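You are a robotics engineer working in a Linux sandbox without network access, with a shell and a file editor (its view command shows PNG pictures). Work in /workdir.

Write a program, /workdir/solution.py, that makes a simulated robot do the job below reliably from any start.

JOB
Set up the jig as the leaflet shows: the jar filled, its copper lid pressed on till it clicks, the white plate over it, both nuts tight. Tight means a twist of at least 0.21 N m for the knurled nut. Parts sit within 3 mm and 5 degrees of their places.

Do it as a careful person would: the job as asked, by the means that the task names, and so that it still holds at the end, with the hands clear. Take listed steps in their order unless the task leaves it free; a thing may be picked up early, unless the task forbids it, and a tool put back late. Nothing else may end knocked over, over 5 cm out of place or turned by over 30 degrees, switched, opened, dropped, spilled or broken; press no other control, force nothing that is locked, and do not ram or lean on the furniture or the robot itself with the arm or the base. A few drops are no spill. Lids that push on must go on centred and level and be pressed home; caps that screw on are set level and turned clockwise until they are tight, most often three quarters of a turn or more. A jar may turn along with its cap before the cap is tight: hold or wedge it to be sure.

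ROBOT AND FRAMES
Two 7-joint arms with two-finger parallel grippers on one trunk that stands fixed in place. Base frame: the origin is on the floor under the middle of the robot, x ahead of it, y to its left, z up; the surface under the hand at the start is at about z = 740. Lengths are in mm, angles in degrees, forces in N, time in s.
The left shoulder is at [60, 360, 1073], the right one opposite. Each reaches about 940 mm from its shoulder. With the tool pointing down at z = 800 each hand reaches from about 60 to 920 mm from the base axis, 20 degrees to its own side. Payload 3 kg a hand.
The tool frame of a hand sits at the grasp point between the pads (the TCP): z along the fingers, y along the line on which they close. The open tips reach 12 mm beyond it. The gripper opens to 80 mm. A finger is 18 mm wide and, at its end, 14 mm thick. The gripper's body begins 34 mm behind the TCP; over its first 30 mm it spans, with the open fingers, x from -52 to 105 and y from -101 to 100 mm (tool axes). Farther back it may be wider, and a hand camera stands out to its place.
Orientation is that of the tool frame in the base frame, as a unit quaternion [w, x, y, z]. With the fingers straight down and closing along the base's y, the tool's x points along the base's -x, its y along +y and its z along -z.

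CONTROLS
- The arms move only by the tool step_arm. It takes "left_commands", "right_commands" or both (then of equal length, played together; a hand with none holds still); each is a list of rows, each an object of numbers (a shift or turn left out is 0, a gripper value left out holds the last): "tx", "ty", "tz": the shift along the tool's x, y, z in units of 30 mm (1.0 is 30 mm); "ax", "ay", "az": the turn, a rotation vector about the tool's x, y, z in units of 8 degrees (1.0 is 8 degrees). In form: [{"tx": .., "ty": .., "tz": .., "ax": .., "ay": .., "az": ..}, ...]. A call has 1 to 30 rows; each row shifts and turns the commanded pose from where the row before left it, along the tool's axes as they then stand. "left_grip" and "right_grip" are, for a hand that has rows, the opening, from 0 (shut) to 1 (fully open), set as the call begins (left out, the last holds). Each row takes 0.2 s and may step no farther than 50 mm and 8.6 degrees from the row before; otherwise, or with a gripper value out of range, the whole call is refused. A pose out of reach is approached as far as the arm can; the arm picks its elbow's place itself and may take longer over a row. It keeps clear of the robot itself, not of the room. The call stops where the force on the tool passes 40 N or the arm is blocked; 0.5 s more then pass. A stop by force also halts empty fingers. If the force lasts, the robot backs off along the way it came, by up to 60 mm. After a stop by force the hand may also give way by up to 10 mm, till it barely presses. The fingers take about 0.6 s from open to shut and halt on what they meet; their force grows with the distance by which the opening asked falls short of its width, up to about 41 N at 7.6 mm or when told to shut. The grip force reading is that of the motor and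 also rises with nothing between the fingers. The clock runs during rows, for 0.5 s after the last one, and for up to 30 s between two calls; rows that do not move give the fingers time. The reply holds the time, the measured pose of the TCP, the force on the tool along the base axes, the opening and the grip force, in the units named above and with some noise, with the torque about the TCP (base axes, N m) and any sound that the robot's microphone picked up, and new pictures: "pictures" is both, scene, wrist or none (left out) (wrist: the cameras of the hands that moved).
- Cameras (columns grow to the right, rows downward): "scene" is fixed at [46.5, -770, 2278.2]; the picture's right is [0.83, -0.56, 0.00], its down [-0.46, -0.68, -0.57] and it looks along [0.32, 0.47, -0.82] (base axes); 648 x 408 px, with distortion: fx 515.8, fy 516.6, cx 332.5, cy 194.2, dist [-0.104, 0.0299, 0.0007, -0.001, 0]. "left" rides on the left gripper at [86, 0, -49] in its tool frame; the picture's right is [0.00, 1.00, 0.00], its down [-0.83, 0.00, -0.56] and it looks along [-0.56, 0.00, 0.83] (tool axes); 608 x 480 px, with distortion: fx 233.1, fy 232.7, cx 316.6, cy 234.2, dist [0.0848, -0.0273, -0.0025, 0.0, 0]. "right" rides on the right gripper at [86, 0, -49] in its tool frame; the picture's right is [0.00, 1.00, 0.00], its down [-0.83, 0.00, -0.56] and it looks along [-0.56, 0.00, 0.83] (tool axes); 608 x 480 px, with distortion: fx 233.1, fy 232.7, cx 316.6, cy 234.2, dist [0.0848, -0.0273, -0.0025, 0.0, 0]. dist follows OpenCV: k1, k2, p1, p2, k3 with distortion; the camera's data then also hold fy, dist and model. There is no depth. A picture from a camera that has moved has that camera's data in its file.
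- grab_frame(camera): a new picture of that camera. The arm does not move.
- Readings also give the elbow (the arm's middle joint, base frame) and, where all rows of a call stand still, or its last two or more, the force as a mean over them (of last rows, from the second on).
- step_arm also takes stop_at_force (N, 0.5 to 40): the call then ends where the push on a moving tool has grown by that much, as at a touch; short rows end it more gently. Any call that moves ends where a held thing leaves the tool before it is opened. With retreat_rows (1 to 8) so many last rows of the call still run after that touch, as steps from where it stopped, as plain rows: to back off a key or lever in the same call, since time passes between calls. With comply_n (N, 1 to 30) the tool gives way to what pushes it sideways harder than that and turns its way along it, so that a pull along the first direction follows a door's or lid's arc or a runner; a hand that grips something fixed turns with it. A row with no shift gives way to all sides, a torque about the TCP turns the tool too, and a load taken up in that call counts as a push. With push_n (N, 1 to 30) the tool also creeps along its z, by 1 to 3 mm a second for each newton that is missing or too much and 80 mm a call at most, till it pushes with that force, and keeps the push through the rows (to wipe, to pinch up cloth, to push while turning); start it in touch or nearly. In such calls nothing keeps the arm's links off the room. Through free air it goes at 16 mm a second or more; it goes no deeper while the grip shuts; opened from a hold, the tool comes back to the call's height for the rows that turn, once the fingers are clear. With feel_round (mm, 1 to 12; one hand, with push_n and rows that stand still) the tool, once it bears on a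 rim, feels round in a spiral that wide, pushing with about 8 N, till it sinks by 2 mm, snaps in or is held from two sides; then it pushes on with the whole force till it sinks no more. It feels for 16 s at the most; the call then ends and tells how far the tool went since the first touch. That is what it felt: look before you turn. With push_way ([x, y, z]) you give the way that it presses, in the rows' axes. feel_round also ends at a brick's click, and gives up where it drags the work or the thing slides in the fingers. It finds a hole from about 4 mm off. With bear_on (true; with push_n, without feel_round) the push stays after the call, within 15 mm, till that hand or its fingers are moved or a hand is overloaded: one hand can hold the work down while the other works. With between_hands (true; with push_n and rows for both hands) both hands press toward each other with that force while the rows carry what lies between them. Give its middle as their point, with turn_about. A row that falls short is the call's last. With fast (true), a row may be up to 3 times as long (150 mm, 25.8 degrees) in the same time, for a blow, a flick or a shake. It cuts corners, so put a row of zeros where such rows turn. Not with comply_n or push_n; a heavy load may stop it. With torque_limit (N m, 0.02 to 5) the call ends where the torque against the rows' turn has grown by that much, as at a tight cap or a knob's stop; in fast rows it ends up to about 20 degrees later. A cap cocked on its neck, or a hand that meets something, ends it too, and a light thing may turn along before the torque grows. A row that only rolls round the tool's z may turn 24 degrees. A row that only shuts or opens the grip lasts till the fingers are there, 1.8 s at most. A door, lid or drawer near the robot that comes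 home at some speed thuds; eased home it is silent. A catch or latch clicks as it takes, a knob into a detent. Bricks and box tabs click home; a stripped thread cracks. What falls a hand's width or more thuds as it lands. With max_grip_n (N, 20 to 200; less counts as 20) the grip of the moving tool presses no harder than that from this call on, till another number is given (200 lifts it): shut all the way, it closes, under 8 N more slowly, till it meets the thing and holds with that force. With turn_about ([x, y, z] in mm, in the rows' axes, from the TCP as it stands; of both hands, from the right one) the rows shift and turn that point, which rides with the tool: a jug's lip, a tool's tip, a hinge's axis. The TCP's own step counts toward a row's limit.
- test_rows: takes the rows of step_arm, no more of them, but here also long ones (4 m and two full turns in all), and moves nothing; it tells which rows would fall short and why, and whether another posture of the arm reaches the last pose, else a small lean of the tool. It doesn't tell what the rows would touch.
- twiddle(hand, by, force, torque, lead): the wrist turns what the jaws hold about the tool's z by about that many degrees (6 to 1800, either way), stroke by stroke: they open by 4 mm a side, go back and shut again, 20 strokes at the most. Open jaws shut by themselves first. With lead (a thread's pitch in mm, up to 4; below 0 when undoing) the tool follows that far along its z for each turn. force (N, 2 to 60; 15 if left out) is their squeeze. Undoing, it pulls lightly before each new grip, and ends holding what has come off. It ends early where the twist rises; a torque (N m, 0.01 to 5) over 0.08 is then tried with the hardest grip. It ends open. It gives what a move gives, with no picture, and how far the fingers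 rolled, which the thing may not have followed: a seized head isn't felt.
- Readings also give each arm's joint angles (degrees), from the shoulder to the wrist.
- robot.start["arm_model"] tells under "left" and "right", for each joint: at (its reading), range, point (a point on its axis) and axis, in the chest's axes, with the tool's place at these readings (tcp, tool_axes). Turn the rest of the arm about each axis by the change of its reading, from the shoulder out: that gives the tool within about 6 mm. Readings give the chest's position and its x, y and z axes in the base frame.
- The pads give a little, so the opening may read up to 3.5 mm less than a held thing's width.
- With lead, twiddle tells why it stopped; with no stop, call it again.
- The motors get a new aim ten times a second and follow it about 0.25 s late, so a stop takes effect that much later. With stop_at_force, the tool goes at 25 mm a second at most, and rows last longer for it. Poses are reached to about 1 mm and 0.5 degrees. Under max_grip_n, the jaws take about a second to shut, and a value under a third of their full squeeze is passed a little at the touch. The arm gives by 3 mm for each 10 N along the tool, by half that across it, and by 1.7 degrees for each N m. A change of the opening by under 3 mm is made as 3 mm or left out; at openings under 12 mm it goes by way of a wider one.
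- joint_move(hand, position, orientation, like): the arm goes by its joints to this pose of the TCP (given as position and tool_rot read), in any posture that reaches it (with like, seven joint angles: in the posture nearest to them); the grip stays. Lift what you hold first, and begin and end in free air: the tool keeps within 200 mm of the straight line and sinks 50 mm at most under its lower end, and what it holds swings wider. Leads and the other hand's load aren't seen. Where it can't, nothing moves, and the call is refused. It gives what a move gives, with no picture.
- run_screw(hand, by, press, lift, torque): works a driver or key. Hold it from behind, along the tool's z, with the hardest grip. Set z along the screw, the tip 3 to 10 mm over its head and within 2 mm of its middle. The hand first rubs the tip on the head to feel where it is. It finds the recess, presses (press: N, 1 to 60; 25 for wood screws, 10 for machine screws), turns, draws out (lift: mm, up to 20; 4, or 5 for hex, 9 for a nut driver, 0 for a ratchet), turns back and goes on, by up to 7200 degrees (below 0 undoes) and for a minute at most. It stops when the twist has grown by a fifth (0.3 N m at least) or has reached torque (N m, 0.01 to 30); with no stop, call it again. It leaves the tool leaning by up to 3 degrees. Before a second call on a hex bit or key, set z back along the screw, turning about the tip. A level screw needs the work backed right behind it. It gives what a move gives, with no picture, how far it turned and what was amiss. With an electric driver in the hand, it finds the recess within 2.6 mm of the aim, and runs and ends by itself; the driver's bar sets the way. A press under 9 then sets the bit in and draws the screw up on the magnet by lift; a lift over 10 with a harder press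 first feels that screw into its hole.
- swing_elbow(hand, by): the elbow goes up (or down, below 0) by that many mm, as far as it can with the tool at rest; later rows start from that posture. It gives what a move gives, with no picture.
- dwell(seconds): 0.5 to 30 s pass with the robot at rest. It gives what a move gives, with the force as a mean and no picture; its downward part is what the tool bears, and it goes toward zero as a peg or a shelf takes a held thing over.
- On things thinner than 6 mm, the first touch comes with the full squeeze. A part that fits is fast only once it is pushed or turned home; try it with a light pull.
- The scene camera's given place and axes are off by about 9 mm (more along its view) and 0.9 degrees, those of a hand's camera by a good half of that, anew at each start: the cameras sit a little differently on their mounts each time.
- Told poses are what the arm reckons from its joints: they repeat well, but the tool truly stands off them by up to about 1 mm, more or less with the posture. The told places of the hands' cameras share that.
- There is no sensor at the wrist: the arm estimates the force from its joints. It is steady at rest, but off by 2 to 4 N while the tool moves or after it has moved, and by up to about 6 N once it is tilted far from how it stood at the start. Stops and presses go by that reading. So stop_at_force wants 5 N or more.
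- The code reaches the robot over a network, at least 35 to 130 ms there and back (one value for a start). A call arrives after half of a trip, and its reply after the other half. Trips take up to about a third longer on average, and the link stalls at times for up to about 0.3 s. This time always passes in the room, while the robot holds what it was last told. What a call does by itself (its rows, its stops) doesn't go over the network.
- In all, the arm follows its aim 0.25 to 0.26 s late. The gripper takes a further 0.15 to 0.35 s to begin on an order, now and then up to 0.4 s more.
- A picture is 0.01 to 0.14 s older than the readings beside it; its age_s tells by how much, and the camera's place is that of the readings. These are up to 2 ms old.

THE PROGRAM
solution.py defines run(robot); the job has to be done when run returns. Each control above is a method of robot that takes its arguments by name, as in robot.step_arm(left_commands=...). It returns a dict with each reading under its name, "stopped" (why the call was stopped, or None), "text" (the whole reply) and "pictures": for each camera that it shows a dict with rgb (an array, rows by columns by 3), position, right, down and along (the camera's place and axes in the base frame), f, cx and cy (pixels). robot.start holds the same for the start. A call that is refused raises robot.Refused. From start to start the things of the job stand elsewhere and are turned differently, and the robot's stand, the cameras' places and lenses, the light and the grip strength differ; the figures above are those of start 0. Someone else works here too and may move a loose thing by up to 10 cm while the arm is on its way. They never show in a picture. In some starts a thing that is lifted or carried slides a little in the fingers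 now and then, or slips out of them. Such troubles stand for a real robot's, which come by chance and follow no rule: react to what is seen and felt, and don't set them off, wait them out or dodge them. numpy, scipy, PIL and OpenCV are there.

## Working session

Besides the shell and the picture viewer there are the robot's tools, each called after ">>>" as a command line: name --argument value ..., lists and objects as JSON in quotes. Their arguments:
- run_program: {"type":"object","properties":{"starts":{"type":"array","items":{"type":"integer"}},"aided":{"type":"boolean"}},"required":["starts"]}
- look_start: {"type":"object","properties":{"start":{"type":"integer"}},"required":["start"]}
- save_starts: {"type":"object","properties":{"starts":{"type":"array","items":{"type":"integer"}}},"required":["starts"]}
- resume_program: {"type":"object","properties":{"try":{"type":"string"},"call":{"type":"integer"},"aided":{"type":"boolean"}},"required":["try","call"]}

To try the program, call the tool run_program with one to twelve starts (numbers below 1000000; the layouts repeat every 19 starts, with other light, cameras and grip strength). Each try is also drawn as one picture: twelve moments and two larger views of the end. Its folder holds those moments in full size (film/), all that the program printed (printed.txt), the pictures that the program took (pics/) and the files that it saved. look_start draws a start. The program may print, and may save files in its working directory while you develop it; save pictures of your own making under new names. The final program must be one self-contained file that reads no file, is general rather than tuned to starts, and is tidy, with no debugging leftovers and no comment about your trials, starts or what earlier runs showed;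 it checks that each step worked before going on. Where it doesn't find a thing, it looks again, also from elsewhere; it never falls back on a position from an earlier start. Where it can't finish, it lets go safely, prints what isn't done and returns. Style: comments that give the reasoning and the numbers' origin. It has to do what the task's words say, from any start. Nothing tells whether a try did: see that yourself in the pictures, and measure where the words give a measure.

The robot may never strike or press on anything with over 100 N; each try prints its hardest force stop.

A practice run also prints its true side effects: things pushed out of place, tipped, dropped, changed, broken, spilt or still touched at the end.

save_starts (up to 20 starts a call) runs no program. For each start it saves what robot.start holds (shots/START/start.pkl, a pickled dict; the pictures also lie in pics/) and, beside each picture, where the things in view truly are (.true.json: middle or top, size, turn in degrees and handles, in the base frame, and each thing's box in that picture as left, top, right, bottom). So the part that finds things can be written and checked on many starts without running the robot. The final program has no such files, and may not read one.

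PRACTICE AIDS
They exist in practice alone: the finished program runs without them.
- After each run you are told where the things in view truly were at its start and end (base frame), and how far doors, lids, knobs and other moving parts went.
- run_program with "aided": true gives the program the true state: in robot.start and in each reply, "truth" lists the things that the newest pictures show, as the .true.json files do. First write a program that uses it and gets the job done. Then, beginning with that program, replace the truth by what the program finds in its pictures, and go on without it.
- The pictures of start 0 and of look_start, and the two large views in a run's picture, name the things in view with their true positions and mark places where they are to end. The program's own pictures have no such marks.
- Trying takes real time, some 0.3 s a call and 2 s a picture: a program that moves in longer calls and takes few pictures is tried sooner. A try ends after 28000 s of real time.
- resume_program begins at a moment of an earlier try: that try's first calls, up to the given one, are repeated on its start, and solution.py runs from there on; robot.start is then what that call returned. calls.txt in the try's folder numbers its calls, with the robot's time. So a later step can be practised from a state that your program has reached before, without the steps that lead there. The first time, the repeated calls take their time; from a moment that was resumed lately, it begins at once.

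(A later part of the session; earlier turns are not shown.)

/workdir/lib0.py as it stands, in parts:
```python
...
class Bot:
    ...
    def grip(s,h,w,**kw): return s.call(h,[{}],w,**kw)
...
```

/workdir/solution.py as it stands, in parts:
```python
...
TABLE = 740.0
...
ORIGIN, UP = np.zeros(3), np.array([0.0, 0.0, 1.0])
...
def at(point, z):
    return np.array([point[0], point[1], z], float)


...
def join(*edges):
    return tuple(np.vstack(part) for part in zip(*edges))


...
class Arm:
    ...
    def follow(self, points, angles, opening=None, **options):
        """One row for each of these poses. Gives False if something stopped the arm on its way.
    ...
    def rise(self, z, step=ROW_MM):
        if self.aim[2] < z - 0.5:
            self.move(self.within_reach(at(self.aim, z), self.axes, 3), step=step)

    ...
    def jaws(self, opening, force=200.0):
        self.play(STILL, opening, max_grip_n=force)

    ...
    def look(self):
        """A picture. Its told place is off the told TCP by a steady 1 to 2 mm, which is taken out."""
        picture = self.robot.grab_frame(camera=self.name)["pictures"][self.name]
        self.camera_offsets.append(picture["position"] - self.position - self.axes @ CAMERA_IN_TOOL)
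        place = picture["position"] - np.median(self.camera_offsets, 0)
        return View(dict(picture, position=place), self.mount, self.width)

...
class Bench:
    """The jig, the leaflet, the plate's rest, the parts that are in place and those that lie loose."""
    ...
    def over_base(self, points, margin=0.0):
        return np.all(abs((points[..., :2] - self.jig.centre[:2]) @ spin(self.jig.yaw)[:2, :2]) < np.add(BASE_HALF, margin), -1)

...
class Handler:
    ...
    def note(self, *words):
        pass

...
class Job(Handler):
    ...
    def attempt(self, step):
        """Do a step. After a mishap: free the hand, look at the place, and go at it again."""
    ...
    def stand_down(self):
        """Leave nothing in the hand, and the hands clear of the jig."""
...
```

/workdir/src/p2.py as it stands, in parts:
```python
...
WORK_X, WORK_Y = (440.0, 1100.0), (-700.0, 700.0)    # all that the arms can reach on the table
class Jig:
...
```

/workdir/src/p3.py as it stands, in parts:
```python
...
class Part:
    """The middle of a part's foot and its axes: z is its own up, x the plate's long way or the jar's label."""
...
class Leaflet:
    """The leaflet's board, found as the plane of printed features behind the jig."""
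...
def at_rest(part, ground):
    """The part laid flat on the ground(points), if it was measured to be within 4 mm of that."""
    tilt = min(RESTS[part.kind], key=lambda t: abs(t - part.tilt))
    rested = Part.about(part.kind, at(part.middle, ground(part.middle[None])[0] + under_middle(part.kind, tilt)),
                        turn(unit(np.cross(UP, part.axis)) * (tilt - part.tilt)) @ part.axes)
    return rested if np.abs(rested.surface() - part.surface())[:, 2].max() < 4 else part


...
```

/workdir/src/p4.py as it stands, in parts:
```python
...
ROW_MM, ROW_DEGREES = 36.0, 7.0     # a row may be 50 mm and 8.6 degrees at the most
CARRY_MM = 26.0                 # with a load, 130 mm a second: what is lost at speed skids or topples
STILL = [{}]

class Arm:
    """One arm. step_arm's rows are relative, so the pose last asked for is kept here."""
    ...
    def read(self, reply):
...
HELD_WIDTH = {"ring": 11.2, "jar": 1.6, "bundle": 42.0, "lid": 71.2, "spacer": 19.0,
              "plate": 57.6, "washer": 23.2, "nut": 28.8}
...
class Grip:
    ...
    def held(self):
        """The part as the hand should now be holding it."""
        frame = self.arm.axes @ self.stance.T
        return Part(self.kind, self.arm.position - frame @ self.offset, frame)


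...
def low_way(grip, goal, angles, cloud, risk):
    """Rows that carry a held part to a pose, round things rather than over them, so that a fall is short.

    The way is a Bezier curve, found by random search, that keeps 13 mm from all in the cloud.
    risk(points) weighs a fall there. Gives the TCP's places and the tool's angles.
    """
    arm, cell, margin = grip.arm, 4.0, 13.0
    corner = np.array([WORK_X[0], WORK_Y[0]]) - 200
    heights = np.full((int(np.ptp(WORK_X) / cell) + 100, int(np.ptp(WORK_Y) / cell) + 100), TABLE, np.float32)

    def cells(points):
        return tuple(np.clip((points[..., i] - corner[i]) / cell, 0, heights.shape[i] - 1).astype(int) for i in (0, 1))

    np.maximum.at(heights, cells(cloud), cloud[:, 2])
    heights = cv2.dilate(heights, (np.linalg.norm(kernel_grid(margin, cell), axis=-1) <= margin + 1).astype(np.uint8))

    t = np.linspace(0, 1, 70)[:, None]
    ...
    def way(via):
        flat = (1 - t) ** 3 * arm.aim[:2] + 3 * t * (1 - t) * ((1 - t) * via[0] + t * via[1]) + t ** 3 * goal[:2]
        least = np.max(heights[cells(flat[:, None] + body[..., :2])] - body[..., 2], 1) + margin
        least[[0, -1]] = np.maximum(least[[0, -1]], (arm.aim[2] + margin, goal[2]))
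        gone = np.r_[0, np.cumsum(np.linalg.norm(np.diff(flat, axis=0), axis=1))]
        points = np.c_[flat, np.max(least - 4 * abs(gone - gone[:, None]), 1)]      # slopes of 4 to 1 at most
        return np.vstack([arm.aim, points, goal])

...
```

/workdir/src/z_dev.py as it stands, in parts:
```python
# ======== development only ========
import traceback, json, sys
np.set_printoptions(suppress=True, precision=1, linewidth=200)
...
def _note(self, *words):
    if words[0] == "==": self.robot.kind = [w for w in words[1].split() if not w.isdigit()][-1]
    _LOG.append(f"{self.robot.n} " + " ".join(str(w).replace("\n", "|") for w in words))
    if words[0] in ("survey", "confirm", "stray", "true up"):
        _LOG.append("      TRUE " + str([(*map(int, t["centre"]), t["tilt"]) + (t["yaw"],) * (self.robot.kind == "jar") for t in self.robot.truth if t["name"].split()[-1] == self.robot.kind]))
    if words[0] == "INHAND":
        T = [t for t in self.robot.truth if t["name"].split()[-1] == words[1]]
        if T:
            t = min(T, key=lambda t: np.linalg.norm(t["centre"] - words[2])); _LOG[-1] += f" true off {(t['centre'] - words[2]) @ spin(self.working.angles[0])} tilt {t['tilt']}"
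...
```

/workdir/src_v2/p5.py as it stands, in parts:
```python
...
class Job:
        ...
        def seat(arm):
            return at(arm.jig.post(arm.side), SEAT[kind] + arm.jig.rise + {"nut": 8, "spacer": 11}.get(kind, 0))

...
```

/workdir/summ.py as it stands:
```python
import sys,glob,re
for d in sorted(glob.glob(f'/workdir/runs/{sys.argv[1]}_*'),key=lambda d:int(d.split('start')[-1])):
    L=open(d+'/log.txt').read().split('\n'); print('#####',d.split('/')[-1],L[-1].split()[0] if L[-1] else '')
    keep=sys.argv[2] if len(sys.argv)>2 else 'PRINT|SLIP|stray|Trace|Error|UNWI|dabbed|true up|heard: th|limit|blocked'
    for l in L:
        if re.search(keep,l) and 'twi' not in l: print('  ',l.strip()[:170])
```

```bash
cd /workdir && for d in $(ls -d runs/01[6-9]_* runs/02[0-6]_*); do [ -f $d/log.txt ] || continue; n=$(grep -c " plan " $d/log.txt); echo "$(basename $d) plans=$n | $(grep -A12 SLIP $d/log.txt | grep -E 'SLIP|stray|TRUE' | sed -E 's/stopped in.*//; s/ spot.*//; s/ +/ /g' | cut -c1-90 | head -6 | tr '\n' ';') $(grep -E 'Stopped|Trace' $d/log.txt | cut -c1-90)"; done
```

```text
016_start1 plans=0 |  
016_start2 plans=0 |  
016_start3 plans=0 |  
016_start4 plans=0 |  
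016_start5 plans=0 |  
016_start6 plans=0 |  
017_start0 plans=5 |  Traceback (most recent call last):
Traceback (most recent call last):
017_start13 plans=10 |  Traceback (most recent call last):
017_start14 plans=2 |  Traceback (most recent call last):
017_start7 plans=5 |  Traceback (most recent call last):
Traceback (most recent call last):
018_start0 plans=0 |  
018_start1 plans=0 |  
018_start13 plans=0 |  
018_start2 plans=0 |  
018_start4 plans=0 |  
018_start7 plans=0 |  
019_start20 plans=0 |  
019_start21 plans=0 |  
019_start22 plans=0 |  
019_start23 plans=0 |  
019_start24 plans=0 |  
019_start25 plans=0 |  
019_start26 plans=0 |  
019_start27 plans=0 |  
020_start13 plans=13 |  
020_start3 plans=11 | 64 SLIP ring 0.0 [ 727.5 -169.3 771.4] ; TRUE [([804.0, -204.0, 758.0], 8)]; Traceback (most recent call last):
020_start9 plans=13 |  
022_start0 plans=20 | 283 SLIP washer 0.0 [ 749.7 -134.6 869.9] ; TRUE [([774.0, -143.0, 744.0], 0), ([719.0, -311.0, 744.0], 0)]; Traceback (most recent call last):
022_start1 plans=13 |  
022_start10 plans=13 |  
022_start11 plans=23 | 213 SLIP spacer 0.0 [ 755.9 -101.6 894.7] ; TRUE [([557.0, -39.0, 752.0], 0), ([886.0, -174.0, 750.0], 90)];234 SLIP spacer 0.0 [743.4 -85.9 932.7] ; TRUE [([760.0, -108.0, 752.0], 0), ([886.0, -174.0, 750.0], 90)];281 SLIP spacer 0.0 [ 774.1 -199.3 761.2] ; TRUE [([740.0, -45.0, 890.0], 0), ([778.0, -195.0, 750.0], 90)]; Traceback (most recent call last):
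022_start12 plans=15 | 100 SLIP bundle 34.2 [832.6 145.1 786. ] ; TRUE [([575.0, 439.0, 795.0], 0), ([663.0, 422.0, 795.0], 0), ([831.0, 208.0, 795.0], 0)]; TRUE [([575.0, 439.0, 795.0], 0), ([663.0, 422.0, 795.0], 0), ([760.0, 70.0, 815.0], 0)]; 
022_start14 plans=13 |  
022_start2 plans=16 | 137 SLIP bundle 18.6 [658.3 351.9 752.4] ; TRUE [([762.0, 70.0, 815.0], 0), ([639.0, 440.0, 795.0], 0), ([718.0, 457.0, 795.0], 0)]; TRUE [([762.0, 70.0, 815.0], 0), ([718.0, 70.0, 815.0], 0), ([718.0, 457.0, 795.0], 0)];395 SLIP nut 15.4 [ 656.5 -315.4 772.3] ; TRUE [([646.0, -325.0, 748.0], 0), ([740.0, -45.0, 936.0], 0)]; TRUE [([654.0, -319.0, 754.0], 90), ([740.0, -45.0, 936.0], 0)]; Traceback (most recent call last):
022_start4 plans=7 | 172 SLIP bundle 11.7 [762.2 424.9 751.2] ; TRUE [([631.0, 460.0, 795.0], 0), ([732.0, 472.0, 795.0], 0), ([764.0, 69.0, 815.0], 0)]; TRUE [([718.0, 70.0, 815.0], 0), ([732.0, 472.0, 795.0], 0), ([762.0, 69.0, 815.0], 0)];215 SLIP bundle 0.0 [686. 410.1 760.5] ; TRUE [([718.0, 70.0, 815.0], 0), ([674.0, 420.0, 762.0], 90), ([762.0, 69.0, 815.0], 0)]; Traceback (most recent call last):
022_start5 plans=13 |  
022_start6 plans=5 | 147 SLIP bundle 27.9 [627.1 388.2 758.7] ; TRUE [([-186.0, 370.0, 22.0], 90), ([719.0, 69.0, 815.0], 0), ([762.0, 69.0, 815.0], 0)]; TRUE [([-186.0, 370.0, 22.0], 90), ([719.0, 69.0, 815.0], 0), ([762.0, 69.0, 815.0], 0)]; TRUE [([-186.0, 370.0, 22.0], 90), ([719.0, 69.0, 815.0], 0), ([762.0, 69.0, 815.0], 0)]; TRUE [([-186.0, 370.0, 22.0], 90), ([719.0, 69.0, 815.0], 0), ([762.0, 69.0, 815.0], 0)]; TRUE [([-186.0, 370.0, 22.0], 90), ([719.0, 69.0, 815.0], 0), ([762.0, 69.0, 815.0], 0)]; Traceback (most recent call last):
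022_start7 plans=13 |  
022_start8 plans=11 | 199 SLIP spacer 0.0 [ 743.4 -116.1 880.2] ; TRUE [([750.0, -155.0, 752.0], 0), ([698.0, -193.0, 752.0], 0)]; Traceback (most recent call last):
023_start0 plans=13 |  
023_start11 plans=13 |  
023_start2 plans=7 | 104 SLIP bundle 12.2 [824.9 233.6 751.6] ;129 stray bundle at (825, 269) z761.8 t90; TRUE [(827, 269, 762, 90), (641, 447, 795, 0), (718, 457, 795, 0)]; TRUE [(827, 269, 762, 90), (641, 447, 795, 0), (718, 457, 795, 0)]; Traceback (most recent call last):
023_start4 plans=23 | 185 SLIP bundle 29.6 [631.6 460.7 847.4] ;210 stray bundle at (700, 470) z761.9 t87; TRUE [(703, 474, 762, 90), (790, 572, 795, 0), (763, 71, 815, 0)];226 stray bundle at (700, 474) z762.6 t90; TRUE [(703, 474, 762, 90), (790, 572, 795, 0), (763, 71, 815, 0)]; TRUE [(703, 474, 762, 90), (790, 572, 795, 0), (763, 71, 815, 0)]; Traceback (most recent call last):
025_start1 plans=5 |  421 PRINT Stopped: no bundle was found. Not done: bundle 3, the lid, truing up the jar, th
025_start2 plans=6 |  568 PRINT Stopped: no bundle was found. Not done: bundle 3, the lid, truing up the jar, th
025_start3 plans=5 |  420 PRINT Stopped: no bundle was found. Not done: bundle 3, the lid, truing up the jar, th
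025_start4 plans=6 | 133 SLIP bundle 0.0 [634.8 399.6 767.6] ;158 stray bundle at (634, 424) z795.0 t0; TRUE [(634, 424, 795, 0), (708, 466, 795, 0), (762, 70, 815, 0)]; TRUE [(634, 424, 795, 0), (708, 466, 795, 0), (762, 70, 815, 0)]; 433 PRINT Stopped: no bundle was found. Not done: bundle 3, the lid, truing up the jar, th
025_start5 plans=7 |  1678 PRINT Stopped: the hand cannot get at the bundle at (726, 38). Not done: bundle 2, bu
025_start6 plans=5 |  421 PRINT Stopped: no bundle was found. Not done: bundle 3, the lid, truing up the jar, th
026_start1 plans=5 | 135 SLIP bundle 31.7 [909.4 283.3 753.2] ;160 stray bundle at (940, 294) z763.3 t86; TRUE [(631, 399, 795, 0), (763, 70, 815, 0), (942, 295, 762, 90)]; TRUE [(631, 399, 795, 0), (763, 70, 815, 0), (942, 295, 762, 90)]; 190 PRINT Stopped: the hand cannot get at the bundle at (940, 294). Not done: bundle 3, th
026_start2 plans=14 | 162 SLIP bundle 27.1 [707.5 451.7 753. ] ;187 stray bundle at (652, 453) z795.0 t0; TRUE [(762, 66, 815, 0), (652, 453, 795, 0), (741, 23, 815, 0)]; TRUE [(762, 66, 815, 0), (652, 453, 795, 0), (741, 23, 815, 0)]; 510 PRINT Stopped: the nut keeps turning. Not done: tightening the left nut.
026_start4 plans=14 | 403 SLIP nut 0.0 [ 785.7 -220.9 752.1] ;428 stray nut at (831, -237) z748.5 t0; TRUE [(832, -238, 748, 0), (740, -45, 936, 0)]; TRUE [(832, -238, 748, 0), (740, -45, 936, 0)]; 
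026_start5 plans=14 |  
```

```bash
cd /workdir && for x in "026_start1 135" "023_start2 104" "022_start6 147" "022_start4 215" "026_start2 162" "025_start4 133"; do set -- $x; echo "## $x"; grep -B5 "^$2 SLIP" runs/$1/log.txt | cut -c1-200 | grep -v look; grep -E "^($(($2-1))|$2) " runs/$1/joints.txt | cut -d'|' -f1;  grep -E "^($(($2-1))|$2) " runs/$1/calls.txt; done
```

```text
## 026_start1 135
134 grip 42.1 [913.4 372.2 851. ] [1.9 0.3 0.4]
134 way 24 top 0 high rows 9
      135 ['stopped in row 5 (left hand): the held thing left the tool']
135 SLIP bundle 31.7 [909.4 283.3 753.2] stopped in row 5 (left hand): 
134 step_arm -4 64 5 59 -0 33 -10 913 372 851 
135 step_arm 2 60 4 64 -2 32 -6 903 284 864 
134 226.2 s step_arm
135 228.0 s step_arm
## 023_start2 104
102 grip 43.0 [617.8 371.6 850.4] [ 0.5  0.1 -1.1]
103 GRIPPED bundle [620.6 376.5 795. ] 0  true off [ 0.3  0.6 -0. ] tilt 0
103 way 30 top 3 high rows 11
      104 ['stopped in row 11 (left hand): the held thing left the tool']
104 SLIP bundle 12.2 [824.9 233.6 751.6] stopped in row 11 (left hand):
104 step_arm 3 52 13 74 -34 50 -100 822 229 862 
103 148.5 s grab_frame
104 151.8 s step_arm
## 022_start6 147
146 grip 42.9 [613.2 440.3 850.6] [ 1.4  0.3 -1.9]
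146 way 25 top 5 high rows 8
      147 ['stopped in row 4 (left hand): the held thing left the tool']
147 SLIP bundle 27.9 [627.1 388.2 758.7] stopped in row 4 (left hand): 
146 195.8 s step_arm
147 197.3 s step_arm
## 022_start4 215
214 grip 42.5 [739.2 471.9 851.5] [-2.4  0.2 -1.2]
214 way 27 top 4 high rows 8
      215 ['stopped in row 5 (left hand): the held thing left the tool']
215 SLIP bundle 0.0 [686.  410.1 760.5] stopped in row 5 (left hand): 
214 309.7 s step_arm
215 311.4 s step_arm
## 026_start2 162
161 grip 43.0 [645.8 443.4 851.9] [1.7 1.2 0.3]
161 way 29 top 0 high rows 8
      162 ['stopped in row 4 (left hand): the held thing left the tool']
162 SLIP bundle 27.1 [707.5 451.7 753. ] stopped in row 4 (left hand): 
161 step_arm 3 29 -10 111 -1 48 -36 646 443 852 
162 step_arm 1 38 -9 94 -0 57 -37 713 449 864 
161 283.8 s step_arm
162 285.6 s step_arm
## 025_start4 133
132 grip 42.9 [628.7 465.5 851.7] [-0.4  0.2  0.6]
132 way 30 top 0 high rows 9
      133 ['stopped in row 5 (left hand): the held thing left the tool']
133 SLIP bundle 0.0 [634.8 399.6 767.6] stopped in row 5 (left hand): 
132 step_arm -13 24 1 122 18 34 -94 629 466 852 
133 step_arm -8 20 2 124 16 34 -87 632 405 879 
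132 207.8 s step_arm
133 209.3 s step_armgrep: runs/022_start6/joints.txt: No such file or directory
grep: runs/022_start4/joints.txt: No such file or directory
```

```bash
cd /workdir && cat > exp/fall.py <<'EOF'

def _run(self):
    self.robot.kind='bundle'
    arm=self.left
    H,S=HH,SS
    p=arm.aim.copy(); goal=at((800,200) if p[0]>700 else (780,260),p[2]+H); n=int(np.linalg.norm(goal-p)/S)
    pts=[p+UP*H*k/int(np.ceil(H/S)) for k in range(1,int(np.ceil(H/S))+1)]+list(np.linspace(p+H*UP,goal,n))[1:]
    ang=np.linspace(arm.angles,arm.angles+(-40,0,0),len(pts))
    ok=arm.follow(pts,ang)
    print(ok,arm.stopped[:30],arm.position-p,arm.width)
    arm.jaws(47); arm.rise(1000); arm.look()
    print([(t['centre'],t['tilt']) for t in self.robot.rep['truth'] if 'bundle' in t['name']])
Job.run=_run
EOF
cat src/p*.py src/z_dev.py exp/fall.py | sed 's/HH,SS/24,14/' > solution.py
```

```text
(no output)
```

>>> resume_program --try "026_start1" --call 134 --aided true

```text
start 1: the program ran to its end; ended at 231 s after 4 calls; force stops 0; side effects: none; picture: runs/033_start1/film.png
truly, at the start (base frame, mm): nest ring middle [810.0, -155.0, 749.0], turned -86.0 degrees; sample jar middle [801.0, 234.0, 811.0], turned -65.0 degrees; white hold-down plate middle [597.0, -220.0, 759.0], turned -79.0 degrees; sample bundle middle [631.0, 399.0, 795.0], turned -124.0 degrees; sample bundle middle [715.0, 376.0, 795.0], turned -60.0 degrees; sample bundle middle [922.0, 371.0, 795.0], turned -25.0 degrees; black spacer middle [652.0, -16.0, 752.0], turned -77.0 degrees; thick washer middle [683.0, -289.0, 744.0], turned -87.0 degrees; black spacer middle [708.0, -120.0, 752.0], turned -92.0 degrees; thick washer middle [704.0, -355.0, 744.0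], turned -60.0 degrees; copper sample lid middle [634.0, 245.0, 747.0], turned -97.0 degrees; knurled nut middle [741.0, -300.0, 748.0], turned -55.0 degrees; knurled nut middle [894.0, -308.0, 748.0], turned -90.0 degrees; plate rest middle [597.0, -220.0, 747.0], turned -79.0 degrees
truly, at the end (base frame, mm): nest ring middle [740.0, 51.0, 761.0], turned -86.0 degrees; sample jar middle [740.0, 52.0, 827.0], turned -88.0 degrees; white hold-down plate middle [597.0, -220.0, 759.0], turned -79.0 degrees; sample bundle middle [631.0, 399.0, 795.0], turned -124.0 degrees; sample bundle middle [763.0, 70.0, 815.0], turned -83.0 degrees; sample bundle middle [922.0, 371.0, 795.0], turned -26.0 degrees; black spacer middle [652.0, -16.0, 752.0], turned -77.0 degrees; thick washer middle [683.0, -289.0, 744.0], turned -87.0 degrees; black spacer middle [708.0, -120.0, 752.0], turned -92.0 degrees; thick washer middle [704.0, -355.0, 744.0], turned -60.0 degrees; copper sample lid middle [634.0, 245.0, 747.0], turned -97.0 degrees; knurled nut middle [741.0, -300.0, 748.0], turned -55.0 degrees; knurled nut middle [894.0, -308.0, 748.0], turned -90.0 degrees; leaflet middle [1077.0, -10.0, 873.0], turned -94.0 degrees
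1 False stopped in row 5 (left hand):  [-20.4 -32.2  24.3] 25.2
4 [([631.0, 399.0, 795.0], 0), ([763.0, 70.0, 815.0], 0), ([922.0, 371.0, 795.0], 0)]
```

>>> resume_program --try "022_start6" --call 146 --aided true

```text
start 6: the program ran to its end; ended at 200 s after 4 calls; force stops 0; side effects: none; picture: runs/034_start6/film.png
truly, at the start (base frame, mm): nest ring middle [797.0, -173.0, 749.0], turned -82.0 degrees; sample jar middle [806.0, 258.0, 811.0], turned -53.0 degrees; white hold-down plate middle [600.0, -182.0, 759.0], turned -93.0 degrees; sample bundle middle [607.0, 441.0, 795.0], turned -86.0 degrees; sample bundle middle [707.0, 401.0, 795.0], turned -92.0 degrees; sample bundle middle [884.0, 424.0, 795.0], turned -79.0 degrees; black spacer middle [677.0, -149.0, 752.0], turned -120.0 degrees; thick washer middle [665.0, -283.0, 744.0], turned -79.0 degrees; black spacer middle [695.0, -228.0, 752.0], turned -91.0 degrees; thick washer middle [779.0, -363.0, 744.0], turned -85.0 degrees; copper sample lid middle [648.0, 303.0, 747.0], turned -92.0 degrees; knurled nut middle [756.0, -311.0, 748.0], turned -84.0 degrees; knurled nut middle [847.0, -347.0, 748.0], turned -79.0 degrees; plate rest middle [600.0, -182.0, 747.0], turned -93.0 degrees
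truly, at the end (base frame, mm): nest ring middle [741.0, 50.0, 761.0], turned -80.0 degrees; sample jar middle [739.0, 51.0, 827.0], turned -91.0 degrees; white hold-down plate middle [600.0, -182.0, 759.0], turned -93.0 degrees; sample bundle middle [608.0, 439.0, 795.0], turned -84.0 degrees; sample bundle middle [719.0, 69.0, 815.0], turned -98.0 degrees; sample bundle middle [762.0, 69.0, 815.0], turned -79.0 degrees; black spacer middle [677.0, -149.0, 752.0], turned -120.0 degrees; thick washer middle [665.0, -283.0, 744.0], turned -79.0 degrees; black spacer middle [695.0, -228.0, 752.0], turned -91.0 degrees; thick washer middle [779.0, -363.0, 744.0], turned -85.0 degrees; copper sample lid middle [648.0, 303.0, 747.0], turned -92.0 degrees; knurled nut middle [756.0, -311.0, 748.0], turned -84.0 degrees; knurled nut middle [847.0, -347.0, 748.0], turned -79.0 degrees; plate rest middle [600.0, -182.0, 747.0], turned -93.0 degrees
1 False stopped in row 4 (left hand):  [ 14.2 -15.3  23.7] 27.9
4 [([608.0, 439.0, 795.0], 0), ([719.0, 69.0, 815.0], 0), ([762.0, 69.0, 815.0], 0)]
```

>>> resume_program --try "023_start2" --call 103 --aided true

```text
start 2: the program ran to its end; ended at 155 s after 4 calls; force stops 0; side effects: none; picture: runs/035_start2/film.png
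truly, at the start (base frame, mm): nest ring middle [828.0, -162.0, 749.0], turned -99.0 degrees; sample jar middle [797.0, 249.0, 811.0], turned -75.0 degrees; white hold-down plate middle [577.0, -127.0, 759.0], turned -87.0 degrees; sample bundle middle [621.0, 377.0, 795.0], turned -92.0 degrees; sample bundle middle [641.0, 447.0, 795.0], turned -86.0 degrees; sample bundle middle [718.0, 457.0, 795.0], turned -27.0 degrees; black spacer middle [650.0, -78.0, 752.0], turned -102.0 degrees; thick washer middle [655.0, -257.0, 744.0], turned -108.0 degrees; black spacer middle [712.0, -127.0, 752.0], turned -58.0 degrees; thick washer middle [811.0, -306.0, 744.0], turned -86.0 degrees; copper sample lid middle [606.0, 211.0, 747.0], turned -94.0 degrees; knurled nut middle [735.0, -326.0, 748.0], turned -84.0 degrees; knurled nut middle [857.0, -311.0, 748.0], turned -80.0 degrees; plate rest middle [577.0, -127.0, 747.0], turned -87.0 degrees
truly, at the end (base frame, mm): nest ring middle [740.0, 49.0, 761.0], turned -101.0 degrees; sample jar middle [741.0, 49.0, 827.0], turned -91.0 degrees; white hold-down plate middle [577.0, -127.0, 759.0], turned -87.0 degrees; sample bundle middle [730.0, 300.0, 795.0], turned -125.0 degrees; sample bundle middle [641.0, 447.0, 795.0], turned -86.0 degrees; sample bundle middle [718.0, 457.0, 795.0], turned -27.0 degrees; black spacer middle [650.0, -78.0, 752.0], turned -102.0 degrees; thick washer middle [655.0, -257.0, 744.0], turned -108.0 degrees; black spacer middle [712.0, -127.0, 752.0], turned -58.0 degrees; thick washer middle [811.0, -306.0, 744.0], turned -86.0 degrees; copper sample lid middle [606.0, 211.0, 747.0], turned -94.0 degrees; knurled nut middle [735.0, -326.0, 748.0], turned -84.0 degrees; knurled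 nut middle [857.0, -311.0, 748.0], turned -80.0 degrees; leaflet middle [1048.0, 140.0, 873.0], turned -94.0 degrees
1 False stopped in row 14 (left hand): [141.2 -98.2  23.5] 5.5
4 [([730.0, 300.0, 795.0], 0), ([641.0, 447.0, 795.0], 0), ([718.0, 457.0, 795.0], 0)]
```

>>> resume_program --try "022_start4" --call 214 --aided true

```text
start 4: the program ran to its end; ended at 314 s after 4 calls; force stops 0; side effects: none; picture: runs/036_start4/film.png
truly, at the start (base frame, mm): nest ring middle [829.0, -141.0, 749.0], turned -109.0 degrees; sample jar middle [814.0, 287.0, 811.0], turned -78.0 degrees; white hold-down plate middle [603.0, -188.0, 759.0], turned -87.0 degrees; sample bundle middle [631.0, 460.0, 795.0], turned -101.0 degrees; sample bundle middle [708.0, 466.0, 795.0], turned -87.0 degrees; sample bundle middle [817.0, 430.0, 795.0], turned -25.0 degrees; black spacer middle [651.0, -25.0, 752.0], turned -70.0 degrees; thick washer middle [736.0, -267.0, 744.0], turned -80.0 degrees; black spacer middle [669.0, -159.0, 752.0], turned -89.0 degrees; thick washer middle [687.0, -259.0, 744.0], turned -93.0 degrees; copper sample lid middle [647.0, 327.0, 747.0], turned -61.0 degrees; knurled nut middle [881.0, -288.0, 748.0], turned -99.0 degrees; knurled nut middle [804.0, -273.0, 748.0], turned -59.0 degrees; plate rest middle [603.0, -188.0, 747.0], turned -87.0 degrees
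truly, at the end (base frame, mm): nest ring middle [740.0, 50.0, 761.0], turned -108.0 degrees; sample jar middle [739.0, 51.0, 827.0], turned -90.0 degrees; white hold-down plate middle [603.0, -188.0, 759.0], turned -87.0 degrees; sample bundle middle [718.0, 70.0, 815.0], turned -110.0 degrees; sample bundle middle [732.0, 470.0, 795.0], turned -80.0 degrees; sample bundle middle [762.0, 69.0, 815.0], turned -48.0 degrees; black spacer middle [651.0, -25.0, 752.0], turned -70.0 degrees; thick washer middle [736.0, -267.0, 744.0], turned -80.0 degrees; black spacer middle [669.0, -159.0, 752.0], turned -89.0 degrees; thick washer middle [687.0, -259.0, 744.0], turned -93.0 degrees; copper sample lid middle [647.0, 327.0, 747.0], turned -61.0 degrees; knurled nut middle [881.0, -288.0, 748.0], turned -99.0 degrees; knurled nut middle [804.0, -273.0, 748.0], turned -59.0 degrees; plate rest middle [603.0, -188.0, 747.0], turned -87.0 degrees
1 False stopped in row 5 (left hand):  [  7.  -31.3  23.5] 5.5
4 [([718.0, 70.0, 815.0], 0), ([732.0, 470.0, 795.0], 0), ([762.0, 69.0, 815.0], 0)]
```

```bash
cd /workdir
python - <<'EOF'
p='/workdir/src/p4.py'; s=open(p).read()
s=s.replace('''CARRY_MM = 26.0                 # with a load, 130 mm a second: what is lost at speed skids or topples
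''','''CARRY_MM = 14.0                 # with a load, 70 mm a second: what is lost at speed skids or topples
CARRY_GAP = 24.0                # from this height a lost part falls clear of the fingers and is not tripped by them
''')
s=s.replace('''int(np.ptp(WORK_Y) / cell) + 100), TABLE, np.float32)''','''int(np.ptp(WORK_Y) / cell) + 100), TABLE + CARRY_GAP - margin, np.float32)''')
open(p,'w').write(s)
p='/workdir/src/p3.py'; s=open(p).read()
s=s.replace('''if it was measured to be within 4 mm of that."""''','''if it was measured to be nearly so."""''')
s=s.replace('''[:, 2].max() < 4 else part''','''[:, 2].max() < (8 if part.kind == "bundle" else 4) else part''')
open(p,'w').write(s)

p='/workdir/src/z_dev.py'; s=open(p).read()
s=s.replace('''    if words[0] == "==": self.robot.kind = [w for w in words[1].split() if not w.isdigit()][-1]
''','''    if words[0] == "==":
        self.robot.kind = [w for w in words[1].split() if not w.isdigit()][-1]
        b = self.bench; P = lambda p: (p.kind, p.foot, p.axes)
        pickle.dump(dict(step=words[1], arms=[(a.mount, vars(a.jig), a.camera_offsets, a.plain_joints, a.aim, a.angles) for a in self.arms], leaflet=b.leaflet.points.astype(np.float32), rest=b.rest and P(b.rest),
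                         loose=[P(p) for p in b.loose], placed=[P(p) for p in b.placed], offsets=self.offsets, working=self.working.name), open(f"state_{self.robot.n}.pkl", "wb"))
''')
s=s.replace("import traceback, json, sys","import traceback, json, sys, pickle")
open(p,'w').write(s)
EOF
sed -n '/^class Jig/,/^def /p' src/p2.py | head -40
cat > exp/restore.py <<'EOF'

def _restore(self):
    import base64, zlib
    S = pickle.loads(zlib.decompress(base64.b64decode(STATE)))
    for a, (mount, jig, offs, plain, aim, angles) in zip(self.arms, S["arms"]):
        a.mount, a.camera_offsets, a.plain_joints, a.aim, a.angles = mount, offs, plain, aim, angles
        a.jig = Jig.__new__(Jig); vars(a.jig).update(jig)
    leaflet = Leaflet.__new__(Leaflet); leaflet.points = S["leaflet"].astype(float)
    b = self.bench = Bench(self.right.jig, leaflet)
    b.rest = S["rest"] and Part(*S["rest"]); b.loose = [Part(*p) for p in S["loose"]]; b.placed = [Part(*p) for p in S["placed"]]
    self.offsets, self.working = S["offsets"], getattr(self, S["working"])
    return S["step"]
def _run(self):
    first = _restore(self); steps = self.steps(); names = [s.name for s in steps]
    steps = steps[names.index(first):names.index(LAST) + 1]
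    try:
        for step in steps:
            self.note("==", step.name); self.attempt(step)
    except (Failed, Retry, self.robot.Refused) as trouble:
        print(f"Stopped: {trouble}.")
    self.stand_down()
Job.run = _run
EOF
cat > exp/inject.py <<'EOF'

# fault injection: open the jaws on the way. DROPS: kind -> list of fractions of the way (None = no drop)
_carry, _follow = Handler.carry, Arm.follow
def carry(self, seat, gap):
    arm, kind = self.grip.arm, self.grip.kind
    f = DROPS[kind].pop(0) if DROPS.get(kind) and seat.foot[2] > TABLE + 10 and self.bench.over_base(seat.foot) else None
    def follow(points, angles, **kw):
        del arm.follow
        if f is None: return arm.follow(points, angles, **kw)
        n = int(np.clip(f * len(points), 1, len(points) - 3))
        if not arm.follow(points[:n], angles[:n]): return False
        self.note("INJECT", kind, f, self.grip.held().foot)
        arm.follow(points[n:n + 4], angles[n:n + 4], opening=HELD_WIDTH[kind] + (5 if kind != "lid" else -8))
        arm.stopped = "left the tool"
        return False
    arm.follow = follow
    return _carry(self, seat, gap)
Handler.carry = carry
EOF
cat > mk.py <<'EOF'
"""mk.py [TRY CALL LAST] [drops-dict]  -> solution.py"""
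import sys,glob,base64,zlib
s=''.join(open(f).read() for f in sorted(glob.glob('/workdir/src/p*.py'))+['/workdir/src/z_dev.py'])
a=sys.argv[1:]
if a and a[-1].startswith('{'):
    s+=f"\nDROPS={a.pop()}\n"+open('/workdir/exp/inject.py').read()
if a:
    s+=f"\nSTATE={base64.b64encode(zlib.compress(open(f'/workdir/runs/{a[0]}/state_{a[1]}.pkl','rb').read()))!r}\nLAST={a[2]!r}\n"+open('/workdir/exp/restore.py').read()
open('/workdir/solution.py','w').write(s)
EOF
sh build.sh
```

```text
class Jig:
    def __init__(self, x, y, yaw, rise=0.0):
        self.centre, self.yaw, self.rise = np.array([x, y, 0.0]), yaw, rise
        self.front, self.side = -heading(yaw), heading(yaw + 90)

    def post(self, side):
        """side is +1 for the left post and -1 for the right one."""
        return self.centre + side * POST_Y * self.side

    def edges(self, eye):
        """The steps between black and pale that show the jig from `eye`, with their signs."""
        edges = []
        # The base's top edges are rounded; their outline runs about 2 mm under its top.
        middle = at(self.centre, BASE_TOP - 2 + self.rise)
        for out, along, (a, b) in ((self.front, self.side, BASE_HALF), (self.side, self.front, BASE_HALF[::-1])):
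            for sign in (1, -1):
                m = middle + sign * a * out
                edges.append((line(m - (b - 8) * along, m + (b - 8) * along, sign * out, 24), 1,
                              (eye - m) @ (sign * out) < -10))
        far = np.degrees(np.arctan2(*(self.centre - eye)[1::-1]))
        edges.append((circle(at(self.centre, DISC_TOP + self.rise), DISC_RADIUS, 40, far - 110, far + 110), -1, True))
        return edges


def spot_jig(view):
```

>>> run_program --starts '[1,2,8]' --aided true

```text
start 1: the program ran to its end; ended at 1312 s after 557 calls; force stops 0; side effects: none; picture: runs/037_start1/film.png
truly, at the start (base frame, mm): nest ring middle [810.0, -155.0, 749.0], turned -86.0 degrees; sample jar middle [801.0, 234.0, 811.0], turned -65.0 degrees; white hold-down plate middle [597.0, -220.0, 759.0], turned -79.0 degrees; sample bundle middle [631.0, 399.0, 795.0], turned -124.0 degrees; sample bundle middle [715.0, 376.0, 795.0], turned -60.0 degrees; sample bundle middle [922.0, 371.0, 795.0], turned -25.0 degrees; black spacer middle [652.0, -16.0, 752.0], turned -77.0 degrees; thick washer middle [683.0, -289.0, 744.0], turned -87.0 degrees; black spacer middle [708.0, -120.0, 752.0], turned -92.0 degrees; thick washer middle [704.0, -355.0, 744.0], turned -60.0 degrees; copper sample lid middle [634.0, 245.0, 747.0], turned -97.0 degrees; knurled nut middle [741.0, -300.0, 748.0], turned -55.0 degrees; knurled nut middle [894.0, -308.0, 748.0], turned -90.0 degrees; plate rest middle [597.0, -220.0, 747.0], turned -79.0 degrees
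truly, at the end (base frame, mm): nest ring middle [740.0, 50.0, 761.0], turned -85.0 degrees; sample jar middle [739.0, 51.0, 827.0], turned -90.0 degrees; white hold-down plate middle [740.0, 50.0, 907.0], turned -90.0 degrees; sample bundle middle [742.0, 25.0, 815.0], turned -97.0 degrees; thick washer middle [740.0, 145.0, 916.0], turned -47.0 degrees; copper sample lid middle [739.0, 51.0, 894.0], turned -95.0 degrees; knurled nut middle [740.0, 145.0, 929.0], turned -123.0 degrees
70 the jar: the jar at (800, 235) is not where it was; looking again
140 bundle 1: the bundle slipped from the fingers; looking again

start 2: the program ran to its end; ended at 1361 s after 575 calls; force stops 0; side effects: none; picture: runs/037_start2/film.png
truly, at the start (base frame, mm): nest ring middle [828.0, -162.0, 749.0], turned -99.0 degrees; sample jar middle [797.0, 249.0, 811.0], turned -75.0 degrees; white hold-down plate middle [577.0, -127.0, 759.0], turned -87.0 degrees; sample bundle middle [621.0, 377.0, 795.0], turned -92.0 degrees; sample bundle middle [641.0, 447.0, 795.0], turned -86.0 degrees; sample bundle middle [718.0, 457.0, 795.0], turned -27.0 degrees; black spacer middle [650.0, -78.0, 752.0], turned -102.0 degrees; thick washer middle [655.0, -257.0, 744.0], turned -108.0 degrees; black spacer middle [712.0, -127.0, 752.0], turned -58.0 degrees; thick washer middle [811.0, -306.0, 744.0], turned -86.0 degrees; copper sample lid middle [606.0, 211.0, 747.0], turned -94.0 degrees; knurled nut middle [735.0, -326.0, 748.0], turned -84.0 degrees; knurled nut middle [857.0, -311.0, 748.0], turned -80.0 degrees; plate rest middle [577.0, -127.0, 747.0], turned -87.0 degrees
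truly, at the end (base frame, mm): nest ring middle [740.0, 49.0, 761.0], turned -99.0 degrees; sample jar middle [740.0, 49.0, 827.0], turned -89.0 degrees; white hold-down plate middle [740.0, 50.0, 907.0], turned -90.0 degrees; sample bundle middle [755.0, 31.0, 815.0], turned -30.0 degrees; thick washer middle [740.0, 145.0, 916.0], turned -86.0 degrees; copper sample lid middle [740.0, 49.0, 894.0], turned -94.0 degrees; knurled nut middle [740.0, 145.0, 929.0], turned -135.0 degrees
410 the left nut: the nut slipped from the fingers; looking again
447 the left nut: the nut slipped from the fingers; looking again

start 8: the program ran to its end; ended at 1150 s after 539 calls; force stops 0; side effects: none; picture: runs/037_start8/film.png
truly, at the start (base frame, mm): nest ring middle [815.0, -188.0, 749.0], turned -70.0 degrees; sample jar middle [846.0, 270.0, 811.0], turned -89.0 degrees; white hold-down plate middle [617.0, -132.0, 759.0], turned -84.0 degrees; sample bundle middle [621.0, 414.0, 795.0], turned -77.0 degrees; sample bundle middle [698.0, 400.0, 795.0], turned -105.0 degrees; sample bundle middle [884.0, 428.0, 795.0], turned -51.0 degrees; black spacer middle [699.0, -145.0, 752.0], turned -95.0 degrees; thick washer middle [603.0, -283.0, 744.0], turned -93.0 degrees; black spacer middle [698.0, -193.0, 752.0], turned -84.0 degrees; thick washer middle [588.0, -328.0, 744.0], turned -71.0 degrees; copper sample lid middle [619.0, 217.0, 747.0], turned -98.0 degrees; knurled nut middle [748.0, -339.0, 748.0], turned -77.0 degrees; knurled nut middle [888.0, -329.0, 748.0], turned -87.0 degrees; plate rest middle [617.0, -132.0, 747.0], turned -84.0 degrees
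truly, at the end (base frame, mm): nest ring middle [739.0, 50.0, 761.0], turned -71.0 degrees; sample jar middle [740.0, 49.0, 827.0], turned -89.0 degrees; white hold-down plate middle [739.0, 51.0, 907.0], turned -90.0 degrees; sample bundle middle [744.0, 24.0, 815.0], turned -68.0 degrees; sample bundle middle [716.0, 62.0, 815.0], turned -101.0 degrees; sample bundle middle [762.0, 67.0, 815.0], turned -52.0 degrees; thick washer middle [740.0, -44.0, 916.0], turned -94.0 degrees; thick washer middle [740.0, 146.0, 916.0], turned -72.0 degrees; copper sample lid middle [740.0, 49.0, 894.0], turned -90.0 degrees; knurled nut middle [740.0, -45.0, 929.0], turned -100.0 degrees; knurled nut middle [740.0, 145.0, 929.0], turned -98.0 degrees
312 the plate: the plate slipped from the fingers; looking again
```

```bash
cd /workdir; python summ.py 037 'PRINT|SLIP|stray|Trace|Error|UNWI|dabbed|true up|heard: th|limit|blocked|caught'; for r in 1 2 8; do grep -E "twiddle|confirm nut" runs/037_start$r/log.txt | cut -c1-150;  grep " twist " runs/037_start$r/log.txt | awk '{printf "%s/%.2f ",$3,$4} NR%16==0{print ""}'; done; ls runs/037_start8/*.pkl | xargs -n1 basename | tr '\n' ' '; grep "==" runs/037_start8/log.txt | tr '\n' ' '
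```

```text
##### 037_start1 TRUE
   70 PRINT the jar: the jar at (800, 235) is not where it was; looking again
   94 stray jar at (809, 318) z811.0 t0 spot 0.76 colour 0.67 share 0.61 | 0:1.27 90:0.77 10:0.80
   139 SLIP bundle 31.3 [738.4 355.6 764.6] stopped in row 5 (left hand):
   140 PRINT bundle 1: the bundle slipped from the fingers; looking again
   164 stray bundle at (718, 372) z795.0 t0 spot 0.58 colour 0.57 share 0.61 | 0:1.02 90:0.56 1:1.06
   283 true up [ 0.4 -0.1 -0. ] 2.2
   307 true up [ 0.7 -0.  -0. ] 0.2
##### 037_start2 TRUE
   110 ['heard: thud']
   213 true up [-1.2  2.2 -0. ] -0.8
   240 true up [-0.4  1.  -0. ] -0.8
   409 SLIP nut 0.0 [ 809.3 -274.1  763.8] stopped in row 7 (right hand):
   410 PRINT the left nut: the nut slipped from the fingers; looking again
   434 stray nut at (836, -307) z751.4 t43 spot 0.90 colour 0.92 share 0.72 | 0:1.19 44:1.64 90:1.19 180:0.88 47:1.51
   446 SLIP nut 0.0 [ 774.3 -292.7  767.8] stopped in row 7 (right hand):
   447 PRINT the left nut: the nut slipped from the fingers; looking again
   471 stray nut at (804, -334) z748.5 t0 spot 0.94 colour 0.93 share 0.88 | 0:1.81 43:1.30 90:1.10 180:1.31 179:1.40
##### 037_start8 TRUE
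   222 true up [ 1.4  1.4 -0. ] 7.2
   249 true up [ 0.1  0.9 -0. ] -0.8
   311 SLIP plate 6.5 [611.3 -67.3 795.9] stopped in row 8 (left hand):
   312 PRINT the plate: the plate slipped from the fingers; looking again
   330 stray plate at (614, -82) z757.9 t0 spot 0.64 colour 0.68 share 0.99 | 0:0.96 0:1.55
455 confirm nut [ 0.8  0.1 -0.2] 0.0 0.93 2
479 confirm nut [ 0.5 -0.3  0.2] 0.0 0.85 2
486 twiddle [740.2 -45.9 940.1] [-89.9  -0.4   0.6] 45.0  ['fingers rolled: 1050.0']
487 twiddle [739.9 -45.6 936.7] [-89.8   0.1   0.2] 45.4  ['fingers rolled: 900.0']
488 twiddle [740.1 -44.8 937.7] [19.1  0.6 -0.1] 44.3 the twist at the wrist rose to the torque asked for ['fingers rolled: 431.0']
517 confirm nut [ 0.1 -0.  -0. ] 0.0 0.8 4
524 twiddle [739.6 145.  941. ] [-231.    -0.2    0.7] 45.4  ['fingers rolled: 1070.0']
525 twiddle [739.5 145.  940.5] [-231.6    0.1    0.2] 45.0  ['fingers rolled: 900.0']
526 twiddle [739.4 145.  942.6] [-230.9    0.2    0.1] 45.0  ['fingers rolled: 900.0']
555 confirm nut [ 1.  -0.5  0.3] 0.0 0.83 4
[740.1/-44.80 28.4/-0.04 28.1/0.13 28.1/0.37 28.1/0.46 28.4/0.54 28.4/0.43 28.8/0.28 28.8/0.37 28.8/0.40 28.8/0.27 28.8/0.30 28.4/0.27 28.4/0.19 28.1/0.28 28.1/0.68 
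28.4/0.67 28.8/0.20 28.4/0.08 28.1/0.20 28.1/0.40 28.1/0.47 28.1/0.48 28.4/0.47 28.4/0.38 28.8/0.31 28.8/0.21 28.8/0.24 28.8/0.21 28.8/0.04 28.4/-0.10 28.4/0.07 
28.1/0.27 395 confirm nut [ 1.4  0.5 -0.1] 0.0 0.86 2
496 confirm nut [0.7 0.3 0.1] 0.0 0.73 2
502 twiddle [739.7 -45.2 939.5] [-90.1  -0.6  -0.1] 45.1  ['fingers rolled: 1050.0']
503 twiddle [740.1 -44.9 936.3] [-80.   -0.9   0.3] 45.3  ['fingers rolled: 890.0']
504 twiddle [740.6 -44.7 938.4] [23.5  1.1  0.1] 44.4  ['fingers rolled: 856.0']
533 confirm nut [ 0.3 -0.  -0. ] 0.0 0.75 4
542 twiddle [740.  144.6 940.2] [-230.6   -0.7    0.4] 44.4  ['fingers rolled: 1070.0']
543 twiddle [739.6 144.8 939.1] [-230.7    0.2    0.4] 44.4  ['fingers rolled: 900.0']
544 twiddle [739.7 144.3 939.4] [-91.9   0.8   0. ] 44.4 the twist at the wrist rose to the torque asked for ['fingers rolled: 576.0']
573 confirm nut [ 0.6 -0.2  0.5] 0.0 0.77 4
28.3/0.03 28.5/0.13 28.8/0.11 29.0/0.05 29.2/-0.11 29.2/-0.13 29.2/-0.15 29.0/-0.14 28.8/-0.19 28.5/-0.19 28.3/-0.06 28.3/-0.02 28.8/-0.10 29.0/-0.16 29.2/-0.07 29.2/-0.05 
[739.7/144.30 28.5/0.32 29.0/0.42 29.0/0.31 29.2/0.26 29.2/0.15 29.2/0.25 29.0/0.26 28.8/0.08 28.5/0.05 28.3/0.43 28.5/0.47 28.8/0.24 29.0/0.27 29.2/0.23 29.2/0.28 
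29.2/0.32 432 confirm nut [1.4 0.3 0.1] 0.0 0.93 2
459 confirm nut [1.3 0.2 0.3] 0.0 0.84 2
465 twiddle [739.8 -44.9 939.3] [-91.1   1.    0.2] 44.5  ['fingers rolled: 1050.0']
466 twiddle [739.8 -45.5 936.1] [-81.7   0.5  -0.9] 44.5  ['fingers rolled: 890.0']
467 twiddle [739.8 -44.8 935.2] [93.8 -0.8  0.7] 44.5 the twist at the wrist rose to the torque asked for ['fingers rolled: 235.0']
496 confirm nut [ 0.4 -0.   0.8] 0.0 0.86 4
506 twiddle [739.7 144.3 941.1] [-229.9   -0.3    0. ] 44.5  ['fingers rolled: 1070.0']
507 twiddle [739.7 144.3 938.4] [-230.7   -0.3    0.9] 44.3  ['fingers rolled: 900.0']
508 twiddle [739.7 144.4 937.9] [-23.8   0.5  -0.6] 44.5 the twist at the wrist rose to the torque asked for ['fingers rolled: 208.0']
537 confirm nut [ 0.7 -0.1  0.7] 0.0 0.75 4
[739.8/-44.80 29.0/0.07 29.2/0.12 29.2/0.20 29.2/0.19 29.1/0.07 28.9/0.02 28.7/0.05 28.3/0.12 28.5/0.30 28.7/0.10 29.0/0.19 29.1/0.18 29.2/0.33 29.2/0.11 29.1/0.08 
29.0/0.14 [739.7/144.40 29.2/0.12 29.2/0.09 29.2/0.22 29.1/0.10 29.0/0.05 28.7/0.03 28.3/-0.03 28.3/0.21 28.7/0.19 29.0/0.14 29.1/0.19 29.2/0.20 29.2/0.16 29.2/0.08 
29.0/0.07 28.9/0.15 state_124.pkl state_153.pkl state_186.pkl state_211.pkl state_249.pkl state_272.pkl state_296.pkl state_356.pkl state_38.pkl state_380.pkl state_406.pkl state_432.pkl state_459.pkl state_496.pkl state_62.pkl state_92.pkl 38 == the ring 62 == the jar 92 == bundle 1 124 == bundle 2 153 == bundle 3 186 == the lid 211 == truing up the jar 249 == the right spacer 272 == the left spacer 296 == the plate 356 == the right washer 380 == the left washer 406 == the right nut 432 == the left nut 459 == tightening the right nut 496 == tightening the left nut 
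```

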